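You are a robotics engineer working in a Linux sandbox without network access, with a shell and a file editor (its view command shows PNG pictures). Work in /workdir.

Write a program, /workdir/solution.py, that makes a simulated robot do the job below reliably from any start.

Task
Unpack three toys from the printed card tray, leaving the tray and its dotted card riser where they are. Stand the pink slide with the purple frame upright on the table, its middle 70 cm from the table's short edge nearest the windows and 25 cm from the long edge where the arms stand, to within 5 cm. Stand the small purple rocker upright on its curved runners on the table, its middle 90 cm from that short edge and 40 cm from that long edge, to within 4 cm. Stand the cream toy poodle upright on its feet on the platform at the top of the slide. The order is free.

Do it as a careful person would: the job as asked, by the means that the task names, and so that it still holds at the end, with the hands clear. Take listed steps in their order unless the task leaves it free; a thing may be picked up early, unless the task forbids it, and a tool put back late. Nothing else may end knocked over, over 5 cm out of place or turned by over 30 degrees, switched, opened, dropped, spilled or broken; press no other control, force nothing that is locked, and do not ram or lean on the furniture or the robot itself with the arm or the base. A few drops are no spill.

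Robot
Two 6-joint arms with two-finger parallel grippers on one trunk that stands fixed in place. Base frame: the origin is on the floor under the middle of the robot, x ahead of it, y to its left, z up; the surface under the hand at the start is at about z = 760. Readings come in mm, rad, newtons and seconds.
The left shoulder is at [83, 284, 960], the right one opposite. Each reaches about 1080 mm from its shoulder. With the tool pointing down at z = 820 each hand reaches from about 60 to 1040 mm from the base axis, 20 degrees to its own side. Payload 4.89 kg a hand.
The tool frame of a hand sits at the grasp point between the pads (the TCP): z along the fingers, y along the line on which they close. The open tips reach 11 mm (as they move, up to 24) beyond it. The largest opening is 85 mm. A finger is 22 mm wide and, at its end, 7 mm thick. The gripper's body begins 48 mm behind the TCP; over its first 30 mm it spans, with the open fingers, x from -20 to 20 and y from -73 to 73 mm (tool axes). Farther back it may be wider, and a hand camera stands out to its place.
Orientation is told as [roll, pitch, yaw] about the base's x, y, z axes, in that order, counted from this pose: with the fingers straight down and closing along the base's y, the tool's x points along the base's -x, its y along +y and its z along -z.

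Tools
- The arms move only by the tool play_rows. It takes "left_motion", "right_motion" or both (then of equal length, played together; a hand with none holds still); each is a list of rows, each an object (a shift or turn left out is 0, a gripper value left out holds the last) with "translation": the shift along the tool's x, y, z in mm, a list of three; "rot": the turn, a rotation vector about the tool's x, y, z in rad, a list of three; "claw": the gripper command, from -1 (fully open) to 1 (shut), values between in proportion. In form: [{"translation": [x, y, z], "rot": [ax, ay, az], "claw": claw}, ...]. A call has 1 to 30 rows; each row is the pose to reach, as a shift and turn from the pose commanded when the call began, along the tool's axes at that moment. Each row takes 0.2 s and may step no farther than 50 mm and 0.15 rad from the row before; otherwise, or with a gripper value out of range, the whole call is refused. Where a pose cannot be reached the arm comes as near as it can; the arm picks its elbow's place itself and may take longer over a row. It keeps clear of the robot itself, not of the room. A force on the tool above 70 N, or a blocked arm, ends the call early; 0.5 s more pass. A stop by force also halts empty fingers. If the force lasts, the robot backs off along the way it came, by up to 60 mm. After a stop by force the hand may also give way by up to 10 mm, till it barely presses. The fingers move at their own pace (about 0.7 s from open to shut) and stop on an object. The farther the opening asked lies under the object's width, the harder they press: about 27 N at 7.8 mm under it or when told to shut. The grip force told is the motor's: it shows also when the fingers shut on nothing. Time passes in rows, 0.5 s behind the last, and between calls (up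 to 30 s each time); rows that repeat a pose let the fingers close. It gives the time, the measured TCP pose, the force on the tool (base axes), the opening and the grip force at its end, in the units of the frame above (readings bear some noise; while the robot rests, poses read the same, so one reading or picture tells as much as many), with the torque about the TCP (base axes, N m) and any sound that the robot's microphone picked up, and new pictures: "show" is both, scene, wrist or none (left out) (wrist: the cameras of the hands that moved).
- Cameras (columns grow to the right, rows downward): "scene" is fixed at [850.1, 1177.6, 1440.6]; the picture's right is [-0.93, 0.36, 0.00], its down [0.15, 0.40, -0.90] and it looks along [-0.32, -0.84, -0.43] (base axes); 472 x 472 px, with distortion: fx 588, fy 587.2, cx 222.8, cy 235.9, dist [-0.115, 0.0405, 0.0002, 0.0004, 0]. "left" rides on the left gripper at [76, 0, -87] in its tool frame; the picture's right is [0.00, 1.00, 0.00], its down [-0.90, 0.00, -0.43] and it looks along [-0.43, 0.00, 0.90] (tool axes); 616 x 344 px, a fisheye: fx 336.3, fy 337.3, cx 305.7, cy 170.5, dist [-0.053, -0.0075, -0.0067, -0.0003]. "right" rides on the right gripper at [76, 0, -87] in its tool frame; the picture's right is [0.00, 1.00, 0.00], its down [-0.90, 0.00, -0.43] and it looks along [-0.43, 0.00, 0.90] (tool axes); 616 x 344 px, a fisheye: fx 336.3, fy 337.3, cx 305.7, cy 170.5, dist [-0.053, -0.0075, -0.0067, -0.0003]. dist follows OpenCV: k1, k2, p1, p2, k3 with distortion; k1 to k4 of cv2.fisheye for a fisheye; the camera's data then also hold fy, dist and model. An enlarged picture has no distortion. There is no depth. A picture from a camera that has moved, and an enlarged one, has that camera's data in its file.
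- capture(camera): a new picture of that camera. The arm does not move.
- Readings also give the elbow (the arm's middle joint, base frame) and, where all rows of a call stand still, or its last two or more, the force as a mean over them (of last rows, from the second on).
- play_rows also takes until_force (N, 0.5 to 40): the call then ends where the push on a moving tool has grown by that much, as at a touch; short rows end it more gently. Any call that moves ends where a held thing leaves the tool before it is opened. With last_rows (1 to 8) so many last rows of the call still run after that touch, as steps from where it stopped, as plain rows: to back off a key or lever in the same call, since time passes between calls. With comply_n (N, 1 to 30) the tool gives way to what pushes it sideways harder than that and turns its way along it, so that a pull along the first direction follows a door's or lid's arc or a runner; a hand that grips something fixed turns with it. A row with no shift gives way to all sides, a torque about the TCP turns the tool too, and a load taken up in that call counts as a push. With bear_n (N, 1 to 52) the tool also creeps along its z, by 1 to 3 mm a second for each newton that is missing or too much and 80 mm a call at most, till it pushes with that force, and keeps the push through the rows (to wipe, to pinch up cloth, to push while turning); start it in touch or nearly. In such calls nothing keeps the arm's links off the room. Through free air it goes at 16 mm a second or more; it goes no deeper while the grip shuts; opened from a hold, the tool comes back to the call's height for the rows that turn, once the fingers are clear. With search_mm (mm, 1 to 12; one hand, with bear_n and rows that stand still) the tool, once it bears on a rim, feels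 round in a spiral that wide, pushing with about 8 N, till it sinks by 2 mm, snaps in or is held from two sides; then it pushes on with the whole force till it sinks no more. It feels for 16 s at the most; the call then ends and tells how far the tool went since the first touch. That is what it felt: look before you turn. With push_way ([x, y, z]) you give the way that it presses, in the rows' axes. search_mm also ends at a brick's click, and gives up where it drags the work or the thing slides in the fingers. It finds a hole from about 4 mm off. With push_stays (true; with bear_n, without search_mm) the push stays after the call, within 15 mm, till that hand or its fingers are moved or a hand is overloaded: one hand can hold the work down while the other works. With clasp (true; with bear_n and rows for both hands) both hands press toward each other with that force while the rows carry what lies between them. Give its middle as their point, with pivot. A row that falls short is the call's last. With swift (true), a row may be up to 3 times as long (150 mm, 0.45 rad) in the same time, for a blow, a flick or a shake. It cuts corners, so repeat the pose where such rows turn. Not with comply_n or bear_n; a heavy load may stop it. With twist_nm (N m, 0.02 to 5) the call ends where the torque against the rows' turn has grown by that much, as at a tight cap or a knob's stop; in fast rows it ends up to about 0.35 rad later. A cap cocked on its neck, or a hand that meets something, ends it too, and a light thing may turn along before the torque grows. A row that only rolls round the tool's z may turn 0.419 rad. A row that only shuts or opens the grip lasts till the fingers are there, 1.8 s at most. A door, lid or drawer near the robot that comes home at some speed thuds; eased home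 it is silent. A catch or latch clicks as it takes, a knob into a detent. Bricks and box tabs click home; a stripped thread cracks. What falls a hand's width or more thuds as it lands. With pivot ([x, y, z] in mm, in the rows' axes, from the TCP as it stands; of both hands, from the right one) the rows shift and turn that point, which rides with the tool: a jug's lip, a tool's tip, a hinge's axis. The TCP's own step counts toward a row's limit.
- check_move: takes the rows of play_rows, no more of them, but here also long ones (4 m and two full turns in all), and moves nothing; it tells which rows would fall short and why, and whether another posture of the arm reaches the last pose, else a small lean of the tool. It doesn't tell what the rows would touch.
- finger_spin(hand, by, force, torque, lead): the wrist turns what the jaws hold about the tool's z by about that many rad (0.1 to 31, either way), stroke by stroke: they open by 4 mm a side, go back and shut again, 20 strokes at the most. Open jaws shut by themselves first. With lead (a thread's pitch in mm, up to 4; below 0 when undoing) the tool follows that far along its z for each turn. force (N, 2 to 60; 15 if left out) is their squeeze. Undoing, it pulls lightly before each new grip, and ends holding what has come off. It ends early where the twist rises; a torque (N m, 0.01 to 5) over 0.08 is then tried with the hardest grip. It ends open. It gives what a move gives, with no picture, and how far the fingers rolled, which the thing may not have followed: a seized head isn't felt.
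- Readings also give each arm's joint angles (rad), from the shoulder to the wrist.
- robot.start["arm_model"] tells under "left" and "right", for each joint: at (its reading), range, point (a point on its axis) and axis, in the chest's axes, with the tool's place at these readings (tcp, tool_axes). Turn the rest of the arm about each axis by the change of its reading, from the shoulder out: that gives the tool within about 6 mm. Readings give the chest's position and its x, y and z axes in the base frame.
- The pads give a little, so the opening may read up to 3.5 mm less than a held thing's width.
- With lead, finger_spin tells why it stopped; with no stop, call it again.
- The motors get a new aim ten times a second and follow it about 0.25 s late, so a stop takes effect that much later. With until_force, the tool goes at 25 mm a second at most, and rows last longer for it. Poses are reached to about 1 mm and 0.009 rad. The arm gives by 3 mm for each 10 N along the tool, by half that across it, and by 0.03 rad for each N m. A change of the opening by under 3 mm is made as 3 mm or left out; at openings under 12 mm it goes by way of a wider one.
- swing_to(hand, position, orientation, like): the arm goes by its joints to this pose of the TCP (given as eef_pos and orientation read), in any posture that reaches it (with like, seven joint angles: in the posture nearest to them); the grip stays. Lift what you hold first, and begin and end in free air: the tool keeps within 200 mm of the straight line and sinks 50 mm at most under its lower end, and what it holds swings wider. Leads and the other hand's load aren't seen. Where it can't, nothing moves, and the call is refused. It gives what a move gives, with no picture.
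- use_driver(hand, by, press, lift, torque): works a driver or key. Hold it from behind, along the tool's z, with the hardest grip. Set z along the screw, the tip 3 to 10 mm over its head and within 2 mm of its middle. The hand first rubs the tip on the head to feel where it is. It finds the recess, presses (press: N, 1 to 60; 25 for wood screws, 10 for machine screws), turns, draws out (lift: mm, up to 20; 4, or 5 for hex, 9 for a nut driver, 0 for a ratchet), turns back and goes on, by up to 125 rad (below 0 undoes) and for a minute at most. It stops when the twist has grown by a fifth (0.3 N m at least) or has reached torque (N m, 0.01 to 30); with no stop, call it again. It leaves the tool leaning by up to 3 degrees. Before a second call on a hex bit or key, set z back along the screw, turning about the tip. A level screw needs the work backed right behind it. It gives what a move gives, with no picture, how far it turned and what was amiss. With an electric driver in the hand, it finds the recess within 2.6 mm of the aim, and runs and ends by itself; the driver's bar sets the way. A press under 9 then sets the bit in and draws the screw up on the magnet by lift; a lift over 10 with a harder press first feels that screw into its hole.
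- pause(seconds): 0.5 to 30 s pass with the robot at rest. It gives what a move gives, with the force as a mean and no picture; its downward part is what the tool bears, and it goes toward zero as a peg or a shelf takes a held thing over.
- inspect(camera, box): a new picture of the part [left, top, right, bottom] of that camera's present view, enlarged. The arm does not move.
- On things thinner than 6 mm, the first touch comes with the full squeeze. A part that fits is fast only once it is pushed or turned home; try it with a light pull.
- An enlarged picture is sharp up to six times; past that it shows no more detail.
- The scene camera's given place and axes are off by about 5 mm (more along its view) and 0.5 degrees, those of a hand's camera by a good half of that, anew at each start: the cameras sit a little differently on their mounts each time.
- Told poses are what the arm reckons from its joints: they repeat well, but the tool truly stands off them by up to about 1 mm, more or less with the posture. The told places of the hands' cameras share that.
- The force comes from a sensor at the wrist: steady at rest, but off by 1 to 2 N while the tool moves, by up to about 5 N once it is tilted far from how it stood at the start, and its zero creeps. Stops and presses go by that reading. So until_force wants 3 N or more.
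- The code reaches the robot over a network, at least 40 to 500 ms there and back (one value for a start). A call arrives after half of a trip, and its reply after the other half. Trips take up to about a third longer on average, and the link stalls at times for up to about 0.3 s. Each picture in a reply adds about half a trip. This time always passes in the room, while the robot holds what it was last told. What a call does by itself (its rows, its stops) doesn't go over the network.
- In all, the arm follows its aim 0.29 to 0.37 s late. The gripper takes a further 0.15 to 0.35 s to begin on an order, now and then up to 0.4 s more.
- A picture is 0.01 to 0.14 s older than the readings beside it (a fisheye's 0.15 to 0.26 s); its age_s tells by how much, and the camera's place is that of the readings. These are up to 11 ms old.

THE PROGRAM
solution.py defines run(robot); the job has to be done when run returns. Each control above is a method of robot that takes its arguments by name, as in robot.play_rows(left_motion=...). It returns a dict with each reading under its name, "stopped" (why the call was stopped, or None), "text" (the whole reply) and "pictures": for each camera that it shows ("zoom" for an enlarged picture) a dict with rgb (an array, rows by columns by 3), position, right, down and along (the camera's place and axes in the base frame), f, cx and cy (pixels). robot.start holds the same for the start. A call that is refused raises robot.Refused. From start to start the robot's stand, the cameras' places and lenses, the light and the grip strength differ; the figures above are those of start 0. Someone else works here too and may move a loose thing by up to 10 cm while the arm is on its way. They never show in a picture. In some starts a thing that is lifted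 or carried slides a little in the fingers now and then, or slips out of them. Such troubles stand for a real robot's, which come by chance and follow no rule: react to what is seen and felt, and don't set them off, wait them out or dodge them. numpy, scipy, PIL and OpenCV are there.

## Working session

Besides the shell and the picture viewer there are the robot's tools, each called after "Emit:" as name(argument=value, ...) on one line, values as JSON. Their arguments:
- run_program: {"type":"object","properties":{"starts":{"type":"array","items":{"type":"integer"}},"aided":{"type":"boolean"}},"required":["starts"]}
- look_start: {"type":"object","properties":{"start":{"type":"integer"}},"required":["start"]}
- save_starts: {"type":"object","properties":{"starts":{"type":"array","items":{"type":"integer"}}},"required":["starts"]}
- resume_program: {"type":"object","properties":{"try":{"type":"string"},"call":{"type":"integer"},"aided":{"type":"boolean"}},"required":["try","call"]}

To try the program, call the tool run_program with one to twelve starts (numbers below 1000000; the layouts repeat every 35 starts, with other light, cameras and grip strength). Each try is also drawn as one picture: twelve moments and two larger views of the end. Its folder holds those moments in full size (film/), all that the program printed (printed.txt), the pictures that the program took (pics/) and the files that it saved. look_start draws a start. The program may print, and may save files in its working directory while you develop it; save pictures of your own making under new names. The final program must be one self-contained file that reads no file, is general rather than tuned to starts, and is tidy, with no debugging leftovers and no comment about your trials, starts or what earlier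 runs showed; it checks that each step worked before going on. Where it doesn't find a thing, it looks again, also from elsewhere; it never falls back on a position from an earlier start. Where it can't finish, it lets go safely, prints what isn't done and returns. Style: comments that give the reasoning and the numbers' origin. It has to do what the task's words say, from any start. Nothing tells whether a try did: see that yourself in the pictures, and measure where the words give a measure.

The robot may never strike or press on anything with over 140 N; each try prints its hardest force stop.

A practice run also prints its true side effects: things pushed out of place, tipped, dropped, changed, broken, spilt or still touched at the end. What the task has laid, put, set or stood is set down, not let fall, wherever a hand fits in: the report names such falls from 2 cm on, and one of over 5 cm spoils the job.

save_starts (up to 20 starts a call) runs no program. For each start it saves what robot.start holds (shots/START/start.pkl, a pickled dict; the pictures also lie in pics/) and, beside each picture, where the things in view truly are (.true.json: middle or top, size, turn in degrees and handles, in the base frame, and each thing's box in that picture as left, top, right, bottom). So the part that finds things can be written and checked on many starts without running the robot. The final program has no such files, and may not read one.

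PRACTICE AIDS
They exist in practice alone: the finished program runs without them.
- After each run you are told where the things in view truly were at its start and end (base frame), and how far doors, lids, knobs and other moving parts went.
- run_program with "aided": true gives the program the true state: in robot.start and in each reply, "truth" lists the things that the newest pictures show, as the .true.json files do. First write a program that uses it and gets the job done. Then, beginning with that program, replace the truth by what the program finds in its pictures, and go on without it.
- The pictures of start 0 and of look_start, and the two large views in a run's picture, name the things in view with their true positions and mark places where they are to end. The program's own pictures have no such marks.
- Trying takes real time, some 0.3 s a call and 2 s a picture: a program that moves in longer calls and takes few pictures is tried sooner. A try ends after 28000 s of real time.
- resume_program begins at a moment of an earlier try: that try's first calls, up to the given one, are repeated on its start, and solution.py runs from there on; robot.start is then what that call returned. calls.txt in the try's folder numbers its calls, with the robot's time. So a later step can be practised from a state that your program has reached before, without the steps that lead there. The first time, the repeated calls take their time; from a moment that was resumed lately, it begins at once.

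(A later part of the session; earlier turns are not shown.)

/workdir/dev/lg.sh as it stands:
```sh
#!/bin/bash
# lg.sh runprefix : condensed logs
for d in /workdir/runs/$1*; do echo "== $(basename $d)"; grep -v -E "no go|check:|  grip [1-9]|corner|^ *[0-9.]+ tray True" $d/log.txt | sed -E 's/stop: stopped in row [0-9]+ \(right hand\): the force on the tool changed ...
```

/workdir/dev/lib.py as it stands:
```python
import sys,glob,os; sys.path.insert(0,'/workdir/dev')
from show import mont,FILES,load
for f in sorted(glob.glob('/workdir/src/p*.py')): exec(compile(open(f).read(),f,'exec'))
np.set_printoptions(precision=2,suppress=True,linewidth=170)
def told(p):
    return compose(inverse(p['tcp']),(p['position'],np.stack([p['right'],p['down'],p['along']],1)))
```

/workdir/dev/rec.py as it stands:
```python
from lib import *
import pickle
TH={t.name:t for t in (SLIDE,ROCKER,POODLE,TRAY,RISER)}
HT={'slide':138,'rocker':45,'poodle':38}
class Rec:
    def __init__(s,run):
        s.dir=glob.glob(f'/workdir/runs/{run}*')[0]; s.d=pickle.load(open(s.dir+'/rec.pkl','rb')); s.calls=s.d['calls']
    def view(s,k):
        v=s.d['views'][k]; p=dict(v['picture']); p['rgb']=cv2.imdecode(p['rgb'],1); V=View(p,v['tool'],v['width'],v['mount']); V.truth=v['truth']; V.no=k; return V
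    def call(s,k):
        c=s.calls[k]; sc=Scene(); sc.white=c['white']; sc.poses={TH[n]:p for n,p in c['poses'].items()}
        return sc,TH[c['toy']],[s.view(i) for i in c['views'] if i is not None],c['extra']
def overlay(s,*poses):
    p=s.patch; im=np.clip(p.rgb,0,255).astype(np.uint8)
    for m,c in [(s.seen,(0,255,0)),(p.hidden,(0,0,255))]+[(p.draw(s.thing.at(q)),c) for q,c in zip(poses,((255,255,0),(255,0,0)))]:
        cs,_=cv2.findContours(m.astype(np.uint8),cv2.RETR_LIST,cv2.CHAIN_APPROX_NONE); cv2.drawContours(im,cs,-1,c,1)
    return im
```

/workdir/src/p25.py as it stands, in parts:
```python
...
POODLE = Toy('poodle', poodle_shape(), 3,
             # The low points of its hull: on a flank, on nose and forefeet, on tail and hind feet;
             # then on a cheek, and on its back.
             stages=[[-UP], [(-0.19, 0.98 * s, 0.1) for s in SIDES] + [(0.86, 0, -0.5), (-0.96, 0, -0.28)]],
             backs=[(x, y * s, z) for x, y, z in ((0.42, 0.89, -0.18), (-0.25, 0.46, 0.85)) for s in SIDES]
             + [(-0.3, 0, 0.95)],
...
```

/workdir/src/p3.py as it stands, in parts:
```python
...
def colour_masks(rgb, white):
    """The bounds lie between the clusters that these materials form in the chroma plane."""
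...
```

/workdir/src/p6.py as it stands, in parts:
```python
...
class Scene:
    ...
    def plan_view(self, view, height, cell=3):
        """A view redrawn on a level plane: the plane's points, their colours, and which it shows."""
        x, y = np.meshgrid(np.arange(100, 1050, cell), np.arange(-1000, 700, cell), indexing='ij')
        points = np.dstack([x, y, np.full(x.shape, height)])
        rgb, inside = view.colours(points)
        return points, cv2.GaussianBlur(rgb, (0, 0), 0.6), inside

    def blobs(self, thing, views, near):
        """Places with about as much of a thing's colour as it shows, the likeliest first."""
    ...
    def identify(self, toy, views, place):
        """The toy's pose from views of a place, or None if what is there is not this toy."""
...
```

Emit:
run_program(starts=[306,307,308,309,310,311,312,313], aided=false)

```text
start 306: the program ran to its end; ended at 578 s after 301 calls; force stops 0; side effects: none; picture: runs/024_start306/film.png
truly, at the start (base frame, mm): toy rocker middle [360.0, 120.0, 809.0], turned 72.0 degrees; marble table centre top [780.0, 110.0, 760.0], turned 90.0 degrees; toy slide middle [488.0, 148.0, 794.0], turned 72.0 degrees; marble table window end top [700.0, -430.0, 760.0], turned 90.0 degrees; toy poodle middle [378.0, 186.0, 811.0], turned -80.0 degrees; slide platform top [490.0, 211.0, 794.0], turned 72.0 degrees; tray front tab middle [673.0, 452.0, 774.0], turned to 38.0 degrees (shut 0.0, open 85.0); tray side flap middle [550.0, 500.0, 792.0], turned to 41.0 degrees (shut 0.0, open 85.0); cut plastic tie middle [543.0, 440.0, 765.0], turned 90.0 degrees; cut plastic tie middle [523.0, 409.0, 765.0], turned 90.0 degrees; cut plastic tie middle [529.0, 374.0,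 765.0], turned 90.0 degrees; cut plastic tie middle [518.0, 347.0, 765.0], turned 90.0 degrees; tray front flap middle [613.0, 219.0, 771.0], turned to 14.0 degrees (shut 0.0, open 85.0); tray corner tab middle [414.0, 524.0, 817.0], turned to 30.0 degrees (shut 0.0, open 85.0); cut plastic tie middle [449.0, 420.0, 765.0], turned 90.0 degrees; big doll head middle [846.0, 372.0, 775.0], turned to -0.0 degrees (shut 0.0, open 50.0)
truly, at the end (base frame, mm): toy rocker middle [746.0, 1.0, 783.0], turned 16.0 degrees; marble table centre top [780.0, 110.0, 760.0], turned 90.0 degrees; toy slide middle [596.0, -198.0, 829.0], turned -45.0 degrees; marble table window end top [700.0, -430.0, 760.0], turned 90.0 degrees; toy poodle middle [639.0, -241.0, 865.0], turned -30.0 degrees; slide platform top [639.0, -241.0, 847.0], turned -45.0 degrees; blue dress doll head middle [723.0, -400.0, 774.0], turned to 0.9 degrees (shut 0.0, open 50.0); blue dress doll left arm middle [759.0, -384.0, 769.0], turned to -18.9 degrees (shut 0.0, open 170.0); blue dress doll left hair lock middle [743.0, -386.0, 762.0], turned to 0.0 degrees (shut 0.0, open 80.0); blue dress doll middle [760.0, -400.0, 773.0], turned 90.0 degrees; blue dress doll left leg middle [797.0, -392.0, 784.0], turned to 37.0 degrees (shut 0.0, open 90.0); blue dress doll left hair lock end middle [763.0, -380.0, 763.0], turned to -0.0 degrees (shut 0.0, open 130.0); blue dress doll right leg middle [796.0, -408.0, 785.0], turned to 39.0 degrees (shut 0.0, open 90.0); blue dress doll right arm middle [759.0, -416.0, 769.0], turned to -18.7 degrees (shut 0.0, open 170.0); blue dress doll right hair lock middle [743.0, -420.0, 762.0], turned to -0.0 degrees (shut 0.0, open 80.0); blue dress doll right hair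 lock end middle [765.0, -434.0, 763.0], turned to 0.0 degrees (shut 0.0, open 130.0)
truly, parts that move: tray front tab turns from 0 (shut) to 85 (open) degrees: 38 at the start, 38 to 38 on the way, 38 at the end; tray side flap turns from 0 (shut) to 85 (open) degrees: 41 at the start, 41 to 41.1 on the way, 41.1 at the end; tray front flap turns from 0 (shut) to 85 (open) degrees: 14 at the start, 14 to 14 on the way, 14 at the end; tray corner tab turns from 0 (shut) to 85 (open) degrees: 30 at the start, 30 to 30 on the way, 30 at the end; big doll head turns from 0 (shut) to 50 (open) degrees: -0 at the start, -0 to -0 on the way, -0 at the end; blue dress doll head turns from 0 (shut) to 50 (open) degrees: 0.9 at the start, 0.9 to 0.9 on the way, 0.9 at the end; blue dress doll right hair lock end turns from 0 (shut) to 130 (open) degrees: 0 at the start, 0 to 0 on the way, 0 at the end; blue dress doll right hair lock turns from 0 (shut) to 80 (open) degrees: -0 at the start, -0 to -0 on the way, -0 at the end
All three toys stand where they should.

start 307: the program ran to its end; ended at 456 s after 259 calls; force stops 0; side effects: none; picture: runs/024_start307/film.png
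truly, at the start (base frame, mm): toy rocker middle [310.0, 120.0, 809.0], turned 72.0 degrees; marble table centre top [730.0, 110.0, 760.0], turned 90.0 degrees; toy slide middle [438.0, 148.0, 794.0], turned 72.0 degrees; marble table window end top [650.0, -430.0, 760.0], turned 90.0 degrees; toy poodle middle [328.0, 187.0, 811.0], turned -80.0 degrees; slide platform top [440.0, 211.0, 794.0], turned 72.0 degrees; tray front tab middle [623.0, 452.0, 774.0], turned to 38.0 degrees (shut 0.0, open 85.0); tray side flap middle [500.0, 501.0, 792.0], turned to 41.0 degrees (shut 0.0, open 85.0); cut plastic tie middle [493.0, 440.0, 765.0], turned 90.0 degrees; cut plastic tie middle [479.0, 375.0, 765.0], turned 90.0 degrees; cut plastic tie middle [473.0, 410.0, 765.0], turned 90.0 degrees; cut plastic tie middle [468.0, 347.0, 765.0], turned 90.0 degrees; tray front flap middle [563.0, 219.0, 771.0], turned to 14.0 degrees (shut 0.0, open 85.0); tray corner tab middle [364.0, 524.0, 817.0], turned to 30.0 degrees (shut 0.0, open 85.0); big doll head middle [796.0, 373.0, 775.0], turned to -0.0 degrees (shut 0.0, open 50.0); cut plastic tie middle [399.0, 420.0, 765.0], turned 90.0 degrees
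truly, at the end (base frame, mm): toy rocker middle [697.0, 6.0, 783.0], turned 45.0 degrees; marble table centre top [730.0, 110.0, 760.0], turned 90.0 degrees; toy slide middle [546.0, -198.0, 829.0], turned 45.0 degrees; marble table window end top [650.0, -430.0, 760.0], turned 90.0 degrees; toy poodle middle [589.0, -156.0, 865.0], turned -135.0 degrees; slide platform top [589.0, -155.0, 847.0], turned 45.0 degrees; blue dress doll head middle [673.0, -400.0, 774.0], turned to 0.9 degrees (shut 0.0, open 50.0); blue dress doll left arm middle [709.0, -384.0, 769.0], turned to -18.9 degrees (shut 0.0, open 170.0); blue dress doll left hair lock middle [693.0, -386.0, 762.0], turned to 0.0 degrees (shut 0.0, open 80.0); blue dress doll left hair lock end middle [713.0, -380.0, 763.0], turned to -0.0 degrees (shut 0.0, open 130.0); blue dress doll left leg middle [747.0, -392.0, 784.0], turned to 37.0 degrees (shut 0.0, open 90.0); blue dress doll middle [710.0, -400.0, 773.0], turned 90.0 degrees; blue dress doll right leg middle [747.0, -408.0, 785.0], turned to 39.0 degrees (shut 0.0, open 90.0); blue dress doll right arm middle [709.0, -416.0, 769.0], turned to -18.7 degrees (shut 0.0, open 170.0); blue dress doll right hair lock middle [693.0, -420.0, 762.0], turned to -0.0 degrees (shut 0.0, open 80.0); blue dress doll right hair lock end middle [715.0, -433.0, 763.0], turned to 0.0 degrees (shut 0.0, open 130.0)
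truly, parts that move: tray front tab turns from 0 (shut) to 85 (open) degrees: 38 at the start, 38 to 38 on the way, 38 at the end; tray side flap turns from 0 (shut) to 85 (open) degrees: 41 at the start, 41 to 41.1 on the way, 41.1 at the end; tray front flap turns from 0 (shut) to 85 (open) degrees: 14 at the start, 14 to 14 on the way, 14 at the end; tray corner tab turns from 0 (shut) to 85 (open) degrees: 30 at the start, 30 to 30 on the way, 30 at the end; big doll head turns from 0 (shut) to 50 (open) degrees: -0 at the start, -0 to -0 on the way, -0 at the end; blue dress doll right hair lock end turns from 0 (shut) to 130 (open) degrees: 0 at the start, 0 to 0 on the way, 0 at the end; blue dress doll head turns from 0 (shut) to 50 (open) degrees: 0.9 at the start, 0.9 to 0.9 on the way, 0.9 at the end; blue dress doll right leg turns from 0 (shut) to 90 (open) degrees: 39 at the start, 39 to 39 on the way, 39 at the end
All three toys stand where they should.

start 308: the program ran to its end; ended at 466 s after 255 calls; force stops 0; side effects: none; picture: runs/024_start308/film.png
truly, at the start (base frame, mm): toy rocker middle [310.0, 70.0, 809.0], turned 72.0 degrees; marble table centre top [730.0, 60.0, 760.0], turned 90.0 degrees; toy slide middle [438.0, 98.0, 794.0], turned 72.0 degrees; marble table window end top [650.0, -480.0, 760.0], turned 90.0 degrees; toy poodle middle [328.0, 136.0, 811.0], turned -80.0 degrees; slide platform top [440.0, 161.0, 794.0], turned 72.0 degrees; cut plastic tie middle [561.0, 321.0, 765.0], turned 90.0 degrees; tray front flap middle [563.0, 169.0, 771.0], turned to 14.0 degrees (shut 0.0, open 85.0); tray front tab middle [623.0, 402.0, 774.0], turned to 38.0 degrees (shut 0.0, open 85.0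); big doll head middle [796.0, 322.0, 775.0], turned to -0.0 degrees (shut 0.0, open 50.0); cut plastic tie middle [479.0, 324.0, 765.0], turned 90.0 degrees; cut plastic tie middle [468.0, 297.0, 765.0], turned 90.0 degrees; red dress doll head middle [923.0, 220.0, 870.0], turned to 0.3 degrees (shut 0.0, open 50.0); cut plastic tie middle [473.0, 359.0, 765.0], turned 90.0 degrees; cut plastic tie middle [493.0, 390.0, 765.0], turned 90.0 degrees; tray side flap middle [500.0, 450.0, 792.0], turned to 41.0 degrees (shut 0.0, open 85.0)
truly, at the end (base frame, mm): toy rocker middle [694.0, -45.0, 783.0], turned 60.0 degrees; marble table centre top [730.0, 60.0, 760.0], turned 90.0 degrees; toy slide middle [545.0, -250.0, 829.0], turned 60.0 degrees; marble table window end top [650.0, -480.0, 760.0], turned 90.0 degrees; toy poodle middle [574.0, -199.0, 865.0], turned -120.0 degrees; slide platform top [574.0, -198.0, 847.0], turned 60.0 degrees; blue dress doll head middle [673.0, -450.0, 774.0], turned to 0.9 degrees (shut 0.0, open 50.0); blue dress doll left arm middle [709.0, -434.0, 769.0], turned to -18.9 degrees (shut 0.0, open 170.0); blue dress doll left hair lock middle [693.0, -436.0, 762.0], turned to 0.0 degrees (shut 0.0, open 80.0); blue dress doll left hair lock end middle [713.0, -430.0, 763.0], turned to -0.0 degrees (shut 0.0, open 130.0); blue dress doll middle [710.0, -450.0, 773.0], turned 90.0 degrees; blue dress doll left leg middle [747.0, -442.0, 784.0], turned to 37.0 degrees (shut 0.0, open 90.0); blue dress doll right leg middle [746.0, -458.0, 785.0], turned to 39.0 degrees (shut 0.0, open 90.0); blue dress doll right arm middle [709.0, -466.0, 769.0], turned to -18.7 degrees (shut 0.0, open 170.0); blue dress doll right hair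 lock middle [693.0, -470.0, 762.0], turned to -0.0 degrees (shut 0.0, open 80.0); blue dress doll right hair lock end middle [715.0, -484.0, 763.0], turned to 0.0 degrees (shut 0.0, open 130.0)
truly, parts that move: tray front flap turns from 0 (shut) to 85 (open) degrees: 14 at the start, 14 to 14 on the way, 14 at the end; tray front tab turns from 0 (shut) to 85 (open) degrees: 38 at the start, 38 to 38 on the way, 38 at the end; big doll head turns from 0 (shut) to 50 (open) degrees: -0 at the start, -0 to -0 on the way, -0 at the end; red dress doll head turns from 0 (shut) to 50 (open) degrees: 0.3 at the start, 0.3 to 0.3 on the way, 0.3 at the end; tray side flap turns from 0 (shut) to 85 (open) degrees: 41 at the start, 41 to 41 on the way, 41 at the end; blue dress doll head turns from 0 (shut) to 50 (open) degrees: 0.9 at the start, 0.9 to 0.9 on the way, 0.9 at the end; blue dress doll left arm turns from 0 (shut) to 170 (open) degrees: -18.9 at the start, -18.9 to -18.9 on the way, -18.9 at the end; blue dress doll left hair lock turns from 0 (shut) to 80 (open) degrees: 0 at the start, 0 to 0 on the way, 0 at the end
All three toys stand where they should.

start 309: the program ran to its end; ended at 1059 s after 537 calls; force stops 0; side effects: none; picture: runs/024_start309/film.png
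truly, at the start (base frame, mm): toy rocker middle [360.0, 120.0, 809.0], turned 72.0 degrees; marble table centre top [780.0, 110.0, 760.0], turned 90.0 degrees; toy slide middle [488.0, 148.0, 794.0], turned 72.0 degrees; marble table window end top [700.0, -430.0, 760.0], turned 90.0 degrees; toy poodle middle [378.0, 187.0, 811.0], turned -80.0 degrees; slide platform top [490.0, 211.0, 794.0], turned 72.0 degrees; cut plastic tie middle [518.0, 347.0, 765.0], turned 90.0 degrees; cut plastic tie middle [529.0, 375.0, 765.0], turned 90.0 degrees; cut plastic tie middle [523.0, 410.0, 765.0], turned 90.0 degrees; tray side flap middle [550.0, 501.0, 792.0], turned to 41.0 degrees (shut 0.0, open 85.0); cut plastic tie middle [543.0, 440.0, 765.0], turned 90.0 degrees; printed card tray middle [476.0, 253.0, 808.0], turned 72.0 degrees; cut plastic tie middle [449.0, 420.0, 765.0], turned 90.0 degrees; tray corner tab middle [414.0, 524.0, 817.0], turned to 30.0 degrees (shut 0.0, open 85.0); tray front flap middle [613.0, 219.0, 771.0], turned to 14.0 degrees (shut 0.0, open 85.0); tray front tab middle [673.0, 452.0, 774.0], turned to 38.0 degrees (shut 0.0, open 85.0)
truly, at the end (base frame, mm): toy rocker middle [752.0, 3.0, 783.0], turned 45.0 degrees; marble table centre top [780.0, 110.0, 760.0], turned 90.0 degrees; toy slide middle [599.0, -202.0, 829.0], turned 130.0 degrees; marble table window end top [700.0, -430.0, 760.0], turned 90.0 degrees; toy poodle middle [378.0, 187.0, 811.0], turned -80.0 degrees; slide platform top [560.0, -156.0, 847.0], turned 130.0 degrees; tray front flap middle [613.0, 219.0, 771.0], turned to 14.0 degrees (shut 0.0, open 85.0); printed card tray middle [476.0, 253.0, 808.0], turned 72.0 degrees; cut plastic tie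 middle [518.0, 347.0, 765.0], turned 90.0 degrees; cut plastic tie middle [529.0, 375.0, 765.0], turned 90.0 degrees; cut plastic tie middle [611.0, 372.0, 765.0], turned 90.0 degrees; cut plastic tie middle [523.0, 410.0, 765.0], turned 90.0 degrees; cut plastic tie middle [543.0, 440.0, 765.0], turned 90.0 degrees; cut plastic tie middle [449.0, 420.0, 765.0], turned 90.0 degrees; dotted card riser middle [356.0, 153.0, 777.0], turned 72.0 degrees; tray side flap middle [550.0, 501.0, 792.0], turned to 41.0 degrees (shut 0.0, open 85.0)
truly, parts that move: tray side flap turns from 0 (shut) to 85 (open) degrees: 41 at the start, 41 to 41 on the way, 41 at the end; tray corner tab turns from 0 (shut) to 85 (open) degrees: 30 at the start, 30 to 30 on the way, 30 at the end; tray front flap turns from 0 (shut) to 85 (open) degrees: 14 at the start, 14 to 14 on the way, 14 at the end; tray front tab turns from 0 (shut) to 85 (open) degrees: 38 at the start, 38 to 38 on the way, 38 at the end; blue dress doll head turns from 0 (shut) to 50 (open) degrees: 0.9 at the start, 0.9 to 0.9 on the way, 0.9 at the end; blue dress doll right hair lock end turns from 0 (shut) to 130 (open) degrees: 0 at the start, 0 to 0 on the way, 0 at the end; blue dress doll right leg turns from 0 (shut) to 90 (open) degrees: 39 at the start, 39 to 39 on the way, 39 at the end; blue dress doll left leg turns from 0 (shut) to 90 (open) degrees: 37 at the start, 37 to 37 on the way, 37 at the end
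Not in place: poodle

start 310: the program ran to its end; ended at 471 s after 258 calls; force stops 0; side effects: none; picture: runs/024_start310/film.png
truly, at the start (base frame, mm): toy rocker middle [310.0, 120.0, 809.0], turned 72.0 degrees; marble table centre top [730.0, 110.0, 760.0], turned 90.0 degrees; toy slide middle [438.0, 148.0, 794.0], turned 72.0 degrees; marble table window end top [650.0, -430.0, 760.0], turned 90.0 degrees; toy poodle middle [328.0, 186.0, 811.0], turned -80.0 degrees; slide platform top [440.0, 211.0, 794.0], turned 72.0 degrees; printed card tray middle [427.0, 253.0, 808.0], turned 72.0 degrees; cut plastic tie middle [468.0, 347.0, 765.0], turned 90.0 degrees; cut plastic tie middle [479.0, 374.0, 765.0], turned 90.0 degrees; cut plastic tie middle [473.0, 409.0, 765.0], turned 90.0 degrees; tray front flap middle [563.0, 219.0, 771.0], turned to 14.0 degrees (shut 0.0, open 85.0); cut plastic tie middle [399.0, 420.0, 765.0], turned 90.0 degrees; tray side flap middle [500.0, 500.0, 792.0], turned to 41.0 degrees (shut 0.0, open 85.0); cut plastic tie middle [493.0, 440.0, 765.0], turned 90.0 degrees; tray corner tab middle [364.0, 524.0, 817.0], turned to 30.0 degrees (shut 0.0, open 85.0); dotted card riser middle [306.0, 153.0, 777.0], turned 72.0 degrees
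truly, at the end (base frame, mm): toy rocker middle [699.0, 3.0, 783.0], turned 15.0 degrees; marble table centre top [730.0, 110.0, 760.0], turned 90.0 degrees; toy slide middle [547.0, -195.0, 829.0], turned 45.0 degrees; marble table window end top [650.0, -430.0, 760.0], turned 90.0 degrees; toy poodle middle [590.0, -153.0, 865.0], turned -136.0 degrees; slide platform top [590.0, -152.0, 847.0], turned 45.0 degrees; blue dress doll head middle [673.0, -400.0, 774.0], turned to 0.9 degrees (shut 0.0, open 50.0); blue dress doll left arm middle [709.0, -384.0, 769.0], turned to -18.9 degrees (shut 0.0, open 170.0); blue dress doll left hair lock middle [693.0, -386.0, 762.0], turned to 0.0 degrees (shut 0.0, open 80.0); blue dress doll left hair lock end middle [713.0, -380.0, 763.0], turned to -0.0 degrees (shut 0.0, open 130.0); blue dress doll left leg middle [747.0, -392.0, 784.0], turned to 37.0 degrees (shut 0.0, open 90.0); blue dress doll middle [710.0, -400.0, 773.0], turned 90.0 degrees; blue dress doll right leg middle [746.0, -408.0, 785.0], turned to 39.0 degrees (shut 0.0, open 90.0); blue dress doll right arm middle [709.0, -416.0, 769.0], turned to -18.7 degrees (shut 0.0, open 170.0); blue dress doll right hair lock middle [693.0, -420.0, 762.0], turned to -0.0 degrees (shut 0.0, open 80.0); blue dress doll right hair lock end middle [715.0, -434.0, 763.0], turned to 0.0 degrees (shut 0.0, open 130.0)
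truly, parts that move: tray front flap turns from 0 (shut) to 85 (open) degrees: 14 at the start, 14 to 14 on the way, 14 at the end; tray side flap turns from 0 (shut) to 85 (open) degrees: 41 at the start, 41 to 41.1 on the way, 41.1 at the end; tray corner tab turns from 0 (shut) to 85 (open) degrees: 30 at the start, 30 to 30 on the way, 30 at the end; blue dress doll head turns from 0 (shut) to 50 (open) degrees: 0.9 at the start, 0.9 to 0.9 on the way, 0.9 at the end; blue dress doll right hair lock end turns from 0 (shut) to 130 (open) degrees: 0 at the start, 0 to 0 on the way, 0 at the end; blue dress doll right arm turns from 0 (shut) to 170 (open) degrees: -18.7 at the start, -18.7 to -18.7 on the way, -18.7 at the end; blue dress doll right leg turns from 0 (shut) to 90 (open) degrees: 39 at the start, 39 to 39 on the way, 39 at the end; blue dress doll right hair lock turns from 0 (shut) to 80 (open) degrees: -0 at the start, -0 to -0 on the way, -0 at the end
All three toys stand where they should.

start 311: the program ran to its end; ended at 368 s after 187 calls; force stops 0; side effects: none; picture: runs/024_start311/film.png
truly, at the start (base frame, mm): toy rocker middle [360.0, 120.0, 809.0], turned 72.0 degrees; marble table centre top [780.0, 110.0, 760.0], turned 90.0 degrees; toy slide middle [488.0, 148.0, 794.0], turned 72.0 degrees; marble table window end top [700.0, -430.0, 760.0], turned 90.0 degrees; toy poodle middle [378.0, 186.0, 811.0], turned -80.0 degrees; slide platform top [490.0, 211.0, 794.0], turned 72.0 degrees; tray side flap middle [550.0, 500.0, 792.0], turned to 41.0 degrees (shut 0.0, open 85.0); cut plastic tie middle [529.0, 374.0, 765.0], turned 90.0 degrees; cut plastic tie middle [523.0, 409.0, 765.0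], turned 90.0 degrees; cut plastic tie middle [518.0, 347.0, 765.0], turned 90.0 degrees; cut plastic tie middle [543.0, 440.0, 765.0], turned 90.0 degrees; tray front tab middle [673.0, 452.0, 774.0], turned to 38.0 degrees (shut 0.0, open 85.0); tray corner tab middle [414.0, 524.0, 817.0], turned to 30.0 degrees (shut 0.0, open 85.0); cut plastic tie middle [449.0, 420.0, 765.0], turned 90.0 degrees; tray front flap middle [613.0, 219.0, 771.0], turned to 14.0 degrees (shut 0.0, open 85.0); printed card tray middle [477.0, 253.0, 808.0], turned 72.0 degrees
truly, at the end (base frame, mm): toy rocker middle [748.0, 3.0, 783.0], turned 45.0 degrees; marble table centre top [780.0, 110.0, 760.0], turned 90.0 degrees; toy slide middle [597.0, -203.0, 829.0], turned 46.0 degrees; marble table window end top [700.0, -430.0, 760.0], turned 90.0 degrees; toy poodle middle [378.0, 187.0, 811.0], turned -80.0 degrees; slide platform top [639.0, -159.0, 847.0], turned 46.0 degrees; tray front flap middle [613.0, 219.0, 771.0], turned to 14.0 degrees (shut 0.0, open 85.0); red dress doll head middle [973.0, 270.0, 870.0], turned to 0.3 degrees (shut 0.0, open 50.0); red dress doll right arm middle [995.0, 257.0, 876.0], turned to 45.5 degrees (shut 0.0, open 170.0); red dress doll middle [989.0, 258.0, 858.0], turned 84.0 degrees; toy swing middle [1001.0, 250.0, 865.0], turned 100.0 degrees; red dress doll right leg middle [1021.0, 241.0, 858.0], turned to 66.0 degrees (shut 0.0, open 90.0); red dress doll left leg middle [1018.0, 238.0, 837.0], turned to 25.0 degrees (shut 0.0, open 90.0); swing seat middle [1010.0, 244.0, 829.0], turned to 5.1 degrees (shut 0.0, open 45.0); blue dress doll left hair lock end middle [763.0, -380.0, 763.0], turned to -0.0 degrees (shut 0.0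, open 130.0); blue dress doll left arm middle [759.0, -384.0, 769.0], turned to -18.9 degrees (shut 0.0, open 170.0)
truly, parts that move: tray side flap turns from 0 (shut) to 85 (open) degrees: 41 at the start, 41 to 41 on the way, 41 at the end; tray front tab turns from 0 (shut) to 85 (open) degrees: 38 at the start, 38 to 38 on the way, 38 at the end; tray corner tab turns from 0 (shut) to 85 (open) degrees: 30 at the start, 30 to 30 on the way, 30 at the end; tray front flap turns from 0 (shut) to 85 (open) degrees: 14 at the start, 14 to 14 on the way, 14 at the end; blue dress doll head turns from 0 (shut) to 50 (open) degrees: 0.9 at the start, 0.9 to 0.9 on the way, 0.9 at the end; blue dress doll left hair lock turns from 0 (shut) to 80 (open) degrees: 0 at the start, 0 to 0 on the way, 0 at the end; blue dress doll left arm turns from 0 (shut) to 170 (open) degrees: -18.9 at the start, -18.9 to -18.9 on the way, -18.9 at the end; blue dress doll left hair lock end turns from 0 (shut) to 130 (open) degrees: -0 at the start, -0 to -0 on the way, -0 at the end
Not in place: slide, rocker, poodle

start 312: the program ran to its end; ended at 459 s after 257 calls; force stops 0; side effects: none; picture: runs/024_start312/film.png
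truly, at the start (base frame, mm): toy rocker middle [310.0, 120.0, 809.0], turned 72.0 degrees; marble table centre top [730.0, 110.0, 760.0], turned 90.0 degrees; toy slide middle [438.0, 148.0, 794.0], turned 72.0 degrees; marble table window end top [650.0, -430.0, 760.0], turned 90.0 degrees; toy poodle middle [328.0, 186.0, 811.0], turned -80.0 degrees; slide platform top [440.0, 211.0, 794.0], turned 72.0 degrees; cut plastic tie middle [479.0, 374.0, 765.0], turned 90.0 degrees; cut plastic tie middle [468.0, 347.0, 765.0], turned 90.0 degrees; cut plastic tie middle [473.0, 409.0, 765.0], turned 90.0 degrees; tray side flap middle [500.0, 500.0, 792.0], turned to 41.0 degrees (shut 0.0, open 85.0); cut plastic tie middle [493.0, 440.0, 765.0], turned 90.0 degrees; cut plastic tie middle [399.0, 420.0, 765.0], turned 90.0 degrees; printed card tray middle [427.0, 253.0, 808.0], turned 72.0 degrees; tray front flap middle [563.0, 219.0, 771.0], turned to 14.0 degrees (shut 0.0, open 85.0); tray front tab middle [623.0, 452.0, 774.0], turned to 38.0 degrees (shut 0.0, open 85.0); tray corner tab middle [364.0, 524.0, 817.0], turned to 30.0 degrees (shut 0.0, open 85.0)
truly, at the end (base frame, mm): toy rocker middle [696.0, -1.0, 783.0], turned 15.0 degrees; marble table centre top [730.0, 110.0, 760.0], turned 90.0 degrees; toy slide middle [544.0, -202.0, 829.0], turned 45.0 degrees; marble table window end top [650.0, -430.0, 760.0], turned 90.0 degrees; toy poodle middle [587.0, -157.0, 865.0], turned -122.0 degrees; slide platform top [587.0, -160.0, 847.0], turned 45.0 degrees; blue dress doll head middle [673.0, -400.0, 774.0], turned to 0.9 degrees (shut 0.0, open 50.0); blue dress doll left arm middle [709.0, -384.0, 769.0], turned to -18.9 degrees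 (shut 0.0, open 170.0); blue dress doll left hair lock middle [693.0, -386.0, 762.0], turned to 0.0 degrees (shut 0.0, open 80.0); blue dress doll left hair lock end middle [713.0, -380.0, 763.0], turned to -0.0 degrees (shut 0.0, open 130.0); blue dress doll left leg middle [747.0, -392.0, 784.0], turned to 37.0 degrees (shut 0.0, open 90.0); blue dress doll middle [710.0, -400.0, 773.0], turned 90.0 degrees; blue dress doll right leg middle [746.0, -408.0, 785.0], turned to 39.0 degrees (shut 0.0, open 90.0); blue dress doll right arm middle [709.0, -416.0, 769.0], turned to -18.7 degrees (shut 0.0, open 170.0); blue dress doll right hair lock middle [693.0, -420.0, 762.0], turned to -0.0 degrees (shut 0.0, open 80.0); blue dress doll right hair lock end middle [715.0, -434.0, 763.0], turned to 0.0 degrees (shut 0.0, open 130.0)
truly, parts that move: tray side flap turns from 0 (shut) to 85 (open) degrees: 41 at the start, 41 to 41.1 on the way, 41.1 at the end; tray front flap turns from 0 (shut) to 85 (open) degrees: 14 at the start, 14 to 14 on the way, 14 at the end; tray front tab turns from 0 (shut) to 85 (open) degrees: 38 at the start, 38 to 38 on the way, 38 at the end; tray corner tab turns from 0 (shut) to 85 (open) degrees: 30 at the start, 30 to 30 on the way, 30 at the end; blue dress doll left arm turns from 0 (shut) to 170 (open) degrees: -18.9 at the start, -18.9 to -18.9 on the way, -18.9 at the end; blue dress doll head turns from 0 (shut) to 50 (open) degrees: 0.9 at the start, 0.9 to 0.9 on the way, 0.9 at the end; blue dress doll left hair lock turns from 0 (shut) to 80 (open) degrees: 0 at the start, 0 to 0 on the way, 0 at the end; blue dress doll left hair lock end turns from 0 (shut) to 130 (open) degrees: -0 at the start, -0 to -0 on the way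, -0 at the end
All three toys stand where they should.

start 313: the program ran to its end; ended at 500 s after 258 calls; force stops 0; side effects: none; picture: runs/024_start313/film.png
truly, at the start (base frame, mm): toy rocker middle [360.0, 120.0, 809.0], turned 72.0 degrees; marble table centre top [780.0, 110.0, 760.0], turned 90.0 degrees; toy slide middle [488.0, 148.0, 794.0], turned 72.0 degrees; marble table window end top [700.0, -430.0, 760.0], turned 90.0 degrees; toy poodle middle [378.0, 186.0, 811.0], turned -80.0 degrees; slide platform top [490.0, 211.0, 794.0], turned 72.0 degrees; tray front tab middle [673.0, 452.0, 774.0], turned to 38.0 degrees (shut 0.0, open 85.0); cut plastic tie middle [611.0, 371.0, 765.0], turned 90.0 degrees; tray side flap middle [550.0, 500.0, 792.0], turned to 41.0 degrees (shut 0.0, open 85.0); cut plastic tie middle [543.0, 440.0, 765.0], turned 90.0 degrees; cut plastic tie middle [529.0, 374.0, 765.0], turned 90.0 degrees; big doll head middle [846.0, 372.0, 775.0], turned to -0.0 degrees (shut 0.0, open 50.0); cut plastic tie middle [523.0, 409.0, 765.0], turned 90.0 degrees; cut plastic tie middle [518.0, 347.0, 765.0], turned 90.0 degrees; tray front flap middle [613.0, 219.0, 771.0], turned to 14.0 degrees (shut 0.0, open 85.0); big doll left arm middle [914.0, 420.0, 773.0], turned to -2.0 degrees (shut 0.0, open 170.0)
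truly, at the end (base frame, mm): toy rocker middle [742.0, 5.0, 783.0], turned 30.0 degrees; marble table centre top [780.0, 110.0, 760.0], turned 90.0 degrees; toy slide middle [593.0, -198.0, 829.0], turned -45.0 degrees; marble table window end top [700.0, -430.0, 760.0], turned 90.0 degrees; toy poodle middle [637.0, -240.0, 865.0], turned -44.0 degrees; slide platform top [636.0, -240.0, 847.0], turned -45.0 degrees; blue dress doll head middle [723.0, -400.0, 774.0], turned to 0.9 degrees (shut 0.0, open 50.0); blue dress doll left arm middle [759.0, -384.0, 769.0], turned to -18.9 degrees (shut 0.0, open 170.0); blue dress doll left hair lock middle [743.0, -386.0, 762.0], turned to 0.0 degrees (shut 0.0, open 80.0); blue dress doll middle [760.0, -400.0, 773.0], turned 90.0 degrees; blue dress doll left leg middle [797.0, -392.0, 784.0], turned to 37.0 degrees (shut 0.0, open 90.0); blue dress doll left hair lock end middle [763.0, -380.0, 763.0], turned to -0.0 degrees (shut 0.0, open 130.0); blue dress doll right leg middle [796.0, -408.0, 785.0], turned to 39.0 degrees (shut 0.0, open 90.0); blue dress doll right arm middle [759.0, -416.0, 769.0], turned to -18.7 degrees (shut 0.0, open 170.0); blue dress doll right hair lock middle [743.0, -420.0, 762.0], turned to -0.0 degrees (shut 0.0, open 80.0); blue dress doll right hair lock end middle [765.0, -434.0, 763.0], turned to 0.0 degrees (shut 0.0, open 130.0)
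truly, parts that move: tray front tab turns from 0 (shut) to 85 (open) degrees: 38 at the start, 38 to 38 on the way, 38 at the end; tray side flap turns from 0 (shut) to 85 (open) degrees: 41 at the start, 41 to 41 on the way, 41 at the end; big doll head turns from 0 (shut) to 50 (open) degrees: -0 at the start, -0 to -0 on the way, -0 at the end; tray front flap turns from 0 (shut) to 85 (open) degrees: 14 at the start, 14 to 14 on the way, 14 at the end; big doll left arm turns from 0 (shut) to 170 (open) degrees: -2 at the start, -2 to -2 on the way, -2 at the end; blue dress doll head turns from 0 (shut) to 50 (open) degrees: 0.9 at the start, 0.9 to 0.9 on the way, 0.9 at the end; blue dress doll left hair lock turns from 0 (shut) to 80 (open) degrees: 0 at the start, 0 to 0 on the way, 0 at the end; blue dress doll left arm turns from 0 (shut) to 170 (open) degrees: -18.9 at the start, -18.9 to -18.9 on the way, -18.9 at the end
All three toys stand where they should.
```

```bash
cd /workdir; dev/lg.sh 024_start309 130 | grep -v "in_hand.*same"; dev/lg.sh 024_start311 130 | grep -v "in_hand.*same"; cat runs/024_start311/printed.txt | head; for s in 306 307 308 310 312 313; do echo "== $s"; grep -E "CHANGED|replan|False|NONE|NO MOVE" runs/024_start$s/log.txt | cut -c1-130; done
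```

```text
== 024_start309
 55.5 identify @0 slide 4 c0.11 [487 147 794] y72 t89
 55.5 identify @1 rocker 4 c0.14 [361 119 810] y70 t90
 55.5 identify @2 poodle 4 c0.51 NONE at [502.8 164.9 790. ]
 55.5 identify @3 poodle 4 c0.90 NONE at [561.3 80.7 790. ]
 55.5 identify @4 poodle 4 c0.90 NONE at [472. 220.6 790. ]
 95.8 identify @5 poodle 3 c0.96 NONE at [435.6 161. 790. ]
 130.2 identify @6 poodle 3 c0.56 NONE at [455. 299.8 790. ]
 172.3 identify @7 poodle 3 c0.99 NONE at [569.8 113.5 790. ]
 199.6 identify @8 poodle 3 c0.18 [587 399 767] y160 t77
 235.6 identify @9 slide 3 c0.14 [488 147 794] y73 t89
 246.2 confirm @10 slide c0.14 [491 147 794] y74 t89
 252.2 grip 0 -> 65.2 26.7 z 819.5
 252.2 PICK slide site 0 w65.0 y [10. 0. 0.] z [ 0. 9. -5.] x [-0. 5. 9.] c0.0 True
 261.3 in_hand @13 CHANGED w 61.9 [709 47 838] y64 t82
 261.3 replan [ 597 -197 829] y135 t0
 284.0 #142 touch F [2.6, -3.1, -1.5] at [570.4, -132.6, 828.1]
 284.0 SET slide True [ 596 -197 828] y135 t0
 314.8 identify @19 slide 3 c0.31 [ 599 -202 829] y131 t0
 343.4 identify @20 rocker 3 c0.13 [360 120 810] y72 t90
 350.9 confirm @21 rocker c0.16 [360 119 810] y74 t90
 356.1 grip 0 -> 25.2 26.6 z 821.7
 356.1 PICK rocker site 0 w25.3 y [ 0. 0. 10.] z [ 0. 10. 0.] x [-10. 0. 0.] c0.0 True
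 374.3 #189 touch F [0.1, -1.1, 0.9] at [710.0, 4.3, 789.6]
 374.3 SET rocker True [707 13 778] y20 t89
 404.8 identify @27 rocker 3 c0.11 [706 13 778] y20 t89
 416.1 confirm @28 rocker c0.11 [705 18 778] y27 t89
 421.9 grip 0 -> 42.4 26.9 z 792.6
 421.9 PICK rocker site 1 w42.4 y [10. 0. 0.] z [ 0. 8. -6.] x [-0. 6. 8.] c0.7 True
 426.0 in_hand @30 CHANGED w 42.4 [713 1 795] y17 t69
 426.0 replan [747 3 782] y45 t0
 442.4 #226 touch F [0.4, -2.5, 1.2] at [759.8, -9.6, 807.4]
 442.4 SET rocker True [747 3 774] y45 t0
 472.2 identify @35 rocker 3 c0.09 [751 3 782] y46 t0
 503.8 identify @36 poodle 3 c0.19 NONE at [586.8 398.3 766.6]
 571.7 identify @37 poodle 3 c0.18 [587 398 767] y161 t76
 571.7 NO MOVE poodle
 601.9 identify @38 slide 3 c0.28 [ 599 -202 829] y131 t0
 629.9 identify @39 rocker 3 c0.10 [752 2 782] y46 t0
 661.2 identify @40 poodle 3 c0.20 [587 398 767] y162 t76
 661.2 NO MOVE poodle
 692.8 identify @41 slide 3 c0.30 [ 599 -201 829] y131 t0
 721.2 identify @42 rocker 3 c0.10 [751 2 782] y46 t0
 753.0 identify @43 poodle 3 c0.19 NONE at [587.1 398.1 766.8]
 820.6 identify @44 poodle 3 c0.18 [587 398 767] y161 t76
 820.6 NO MOVE poodle
 850.8 identify @45 slide 3 c0.32 [ 599 -201 829] y131 t0
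 882.6 identify @46 rocker 3 c0.09 [752 3 782] y46 t0
 914.1 identify @47 poodle 3 c0.20 NONE at [587.4 397.5 767. ]
 981.8 identify @48 poodle 3 c0.19 NONE at [572.6 396.2 790. ]
1018.1 identify @49 poodle 3 c0.55 NONE at [662.6 416.4 790. ]
1054.9 identify @50 poodle 3 c0.17 [587 398 767] y157 t75
1054.9 NO MOVE poodle
1058.4 end cpu 68
== 024_start311
 49.9 identify @0 slide 4 c0.13 [488 148 794] y73 t90
 49.9 identify @1 rocker 4 c0.10 [360 120 810] y71 t89
 49.9 identify @2 poodle 4 c0.08 [378 187 811] y100 t0
 87.7 identify @3 slide 3 c0.13 [488 148 794] y73 t89
 96.5 confirm @4 slide c0.18 [491 148 794] y75 t89
 102.0 grip 0 -> 65.3 41.5 z 819.9
 102.0 PICK slide site 0 w65.0 y [10. 0. 0.] z [ 0. 9. -5.] x [-0. 5. 9.] c0.0 True
 126.5 #73 touch F [-1.5, -1.5, -1.0] at [660.4, -171.9, 822.5]
 126.5 SET slide True [ 597 -199 835] y45 t0
 152.7 identify @12 slide 3 c0.16 [ 596 -202 829] y45 t0
 179.8 identify @13 rocker 3 c0.10 [360 120 810] y72 t90
 186.7 confirm @14 rocker c0.10 [360 120 810] y73 t90
 191.6 grip 0 -> 25.2 43.1 z 821.9
 191.6 PICK rocker site 0 w25.3 y [ 0. 0. 10.] z [ 0. 10. 0.] x [-10. 0. 0.] c0.0 True
 206.7 #117 touch F [0.1, 0.0, 0.7] at [714.9, 6.6, 789.7]
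 206.7 SET rocker True [707 11 778] y60 t89
 238.0 identify @19 rocker 3 c0.10 [706 10 778] y59 t89
 250.0 confirm @20 rocker c0.44 [747 -6 778] y64 t89
 250.0 PICK rocker site 1 w42.4 y [10. 0. 0.] z [ 0. 8. -6.] x [-0. 6. 8.] c0.7 False
 271.3 identify @21 rocker 3 c1.07 [756 4 778] y54 t89
 303.0 identify @22 slide 3 c0.14 [ 596 -202 829] y45 t0
 313.4 confirm @23 rocker c0.10 [753 8 778] y60 t89
 319.2 grip 0 -> 42.9 42.3 z 792.2
 319.2 PICK rocker site 1 w42.4 y [10. 0. 0.] z [ 0. 8. -6.] x [-0. 6. 8.] c0.7 True
 334.6 #184 touch F [-1.3, -1.3, -1.0] at [756.7, -9.3, 807.3]
 334.6 SET rocker True [747 1 783] y45 t0
 338.2 identify @29 rocker 0 c0.42 NONE at [746.7 0.8 782.6]
 338.2 identify @30 poodle 0 c0.42 NONE at [378.3 186.8 811.3]
 338.2 identify @31 slide 0 c0.42 NONE at [ 596.1 -201.8 829. ]
 338.2 identify @32 rocker 0 c0.42 NONE at [746.7 0.8 782.6]
 338.2 identify @33 poodle 0 c0.42 NONE at [378.3 186.8 811.3]
 338.2 identify @34 slide 0 c0.42 NONE at [ 596.1 -201.8 829. ]
 338.2 identify @35 rocker 0 c0.42 NONE at [746.7 0.8 782.6]
 338.2 identify @36 poodle 0 c0.42 NONE at [378.3 186.8 811.3]
 338.2 identify @37 slide 0 c0.42 NONE at [ 596.1 -201.8 829. ]
 338.2 identify @38 rocker 0 c0.42 NONE at [746.7 0.8 782.6]
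 338.2 identify @39 poodle 0 c0.42 NONE at [378.3 186.8 811.3]
 367.5 #187 right hand out of reach, approached as far as the arm can: row 3 (row 3: joint 3 at its end (1 is at the shoulder); sh
 367.5 end cpu 57
Not in place: slide, rocker, poodle
== 306
 269.1   in_hand @23 CHANGED w 42.9 [708  10 785] y20 t70
 269.1   replan [747   1 782] y-30 t0
== 307
== 308
== 310
 259.4   in_hand @23 CHANGED w 42.8 [682   7 797] y52 t45
 259.4   replan [697   5 782] y15 t0
== 312
== 313
```

```bash
cd /workdir && awk '$1>=319' runs/024_start311/log.txt | cut -c1-220 | head -30; tail -3 runs/024_start311/log.txt | cut -c1-400; tail -8 runs/024_start311/calls.txt | cut -c1-300; cat runs/024_start311/printed.txt
```

```text
 319.2   grip 0 -> 42.9 42.3 z 792.2
 319.2 PICK rocker site 1 w42.4 y [10.  0.  0.] z [ 0.  8. -6.] x [-0.  6.  8.] c0.7 True
 320.4   in_hand @24 same w 42.9 [756   4 796] y54 t89
 323.0   in_hand @25 same w 42.9 [754   1 802] y58 t66
 325.7   in_hand @26 same w 42.4 [750  -2 803] y59 t42
 328.3   in_hand @27 same w 42.4 [747  -1 803] y54 t18
 330.7   in_hand @28 same w 42.4 [747   1 799] y45 t0
 334.6    #184 stop: stopped in row 14 (right hand): the force on the tool change F [-1.3, -1.3, -1.0] at [756.7, -9.3, 807.3]
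 334.6 SET rocker True [747   1 783] y45 t0
 336.2   grip 60 -> 59.5 0.0 z 807.4
 338.2    no go [747.5  65.  995. ] -90
 338.2    no go [682.4   1.6 995. ] 0
 338.2    no go [745.8 -63.5 995. ] 90
 338.2    no go [701.8  46.7 995. ] -45
 338.2    no go [700.7 -44.1 995. ] 45
 338.2    no go [792.6  45.6 995. ] -135
 338.2  identify @29 rocker 0 c0.42 NONE at [746.7   0.8 782.6]
 338.2    no go [ 630.8  -63.1 1140.5] 1
 338.2    no go [ 604.5   34.4 1162.3] 0
 338.2    no go [ 580.8   -3.1 1100.5] 1
 338.2    no go [ 554.5   94.4 1122.3] 0
 338.2    no go [ 382.7 -419.2 1129.5] 0
 338.2    no go [ 579.2 -573.7 1075.9] -5
 338.2    no go [ 542.1  -89.2 1120.1] 0
 338.2    no go [ 430.7  139.5 1116.6] 3
 338.2    no go [ 362.7  190.8 1129.5] 0
 338.2    no go [ 670.8 -143.1 1080.5] 1
 338.2    no go [ 644.5  -45.6 1102.3] 0
 338.2    no go [ 472.7 -559.2 1109.5] 0
 338.2    no go [ 669.2 -713.7 1055.9] -5
 338.2    no go [ 452.7   50.8 1109.5] 0
 367.5    #187 right hand out of reach, approached as far as the arm can: row 3 (row 3: joint 3 at its end (1 is at the shoulder); short by 25.0 
 367.5 end cpu 57
180 328.3 s play_rows
181 328.4 s inspect
182 330.7 s play_rows
183 330.8 s inspect
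184 334.6 s play_rows
185 336.2 s play_rows
186 338.2 s play_rows
187 367.5 s play_rows
Not in place: slide, rocker, poodle
```

```bash
cd /workdir/dev && cat > /tmp/a.py <<'EOF'
import sys; sys.path.insert(0,'/workdir/dev')
from rec import *
R=Rec('024_start309')
sc,toy,V,ex=R.call(2)
print([v.no for v in V], sc.white)
W=[R.view(k) for k in range(5)]
ims=[]
for view in W[-2:]:
    points,rgb,inside=sc.plan_view(view,790)
    m=colour_masks(rgb,sc.white)['cream']&inside
    im=np.clip(rgb,0,255).astype(np.uint8)[50:230,300:530]; mm=m[50:230,300:530]
    im2=im.copy(); im2[mm]=(0,255,255)
    ims+=[cv2.resize(im,None,fx=2.5,fy=2.5),cv2.resize(im2,None,fx=2.5,fy=2.5,interpolation=cv2.INTER_NEAREST)]
print(sc.blobs(POODLE,W[-2:],np.array([435.6,161,790])))
cv2.imwrite('/tmp/m.png',np.vstack([np.hstack(ims[:2]),np.hstack(ims[2:])])[...,::-1])
print(sc.identify(POODLE,V,np.array([378,187,811.])))
EOF
python3 /tmp/a.py
```

```text
[] [1.02 1.   0.97]
[array([565.87,  82.38, 790.  ]), array([419.38, 126.85, 790.  ]), array([455.77, 303.91, 790.  ]), array([478. , 219.5, 790. ]), array([586.3 , 378.96, 790.  ]), array([510.12,  45.24, 790.  ]), array([591.14, 172.35, 790.  ]), array([666.96, 427.91, 790.  ]), array([578.74, 337.84, 790.  ]), array([848.97, 367.16, 790.  ]), array([584.74, 419.47, 790.  ]), array([617.5, 399.5, 790. ]), array([912.1, 354.2, 790. ]), array([910.36, 411.08, 790.  ]), array([ 309.53, -555.13,  790.  ]), array([ 728.48, -375.15,  790.  ]), array([ 289.14, -482.72,  790.  ])]
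None
```

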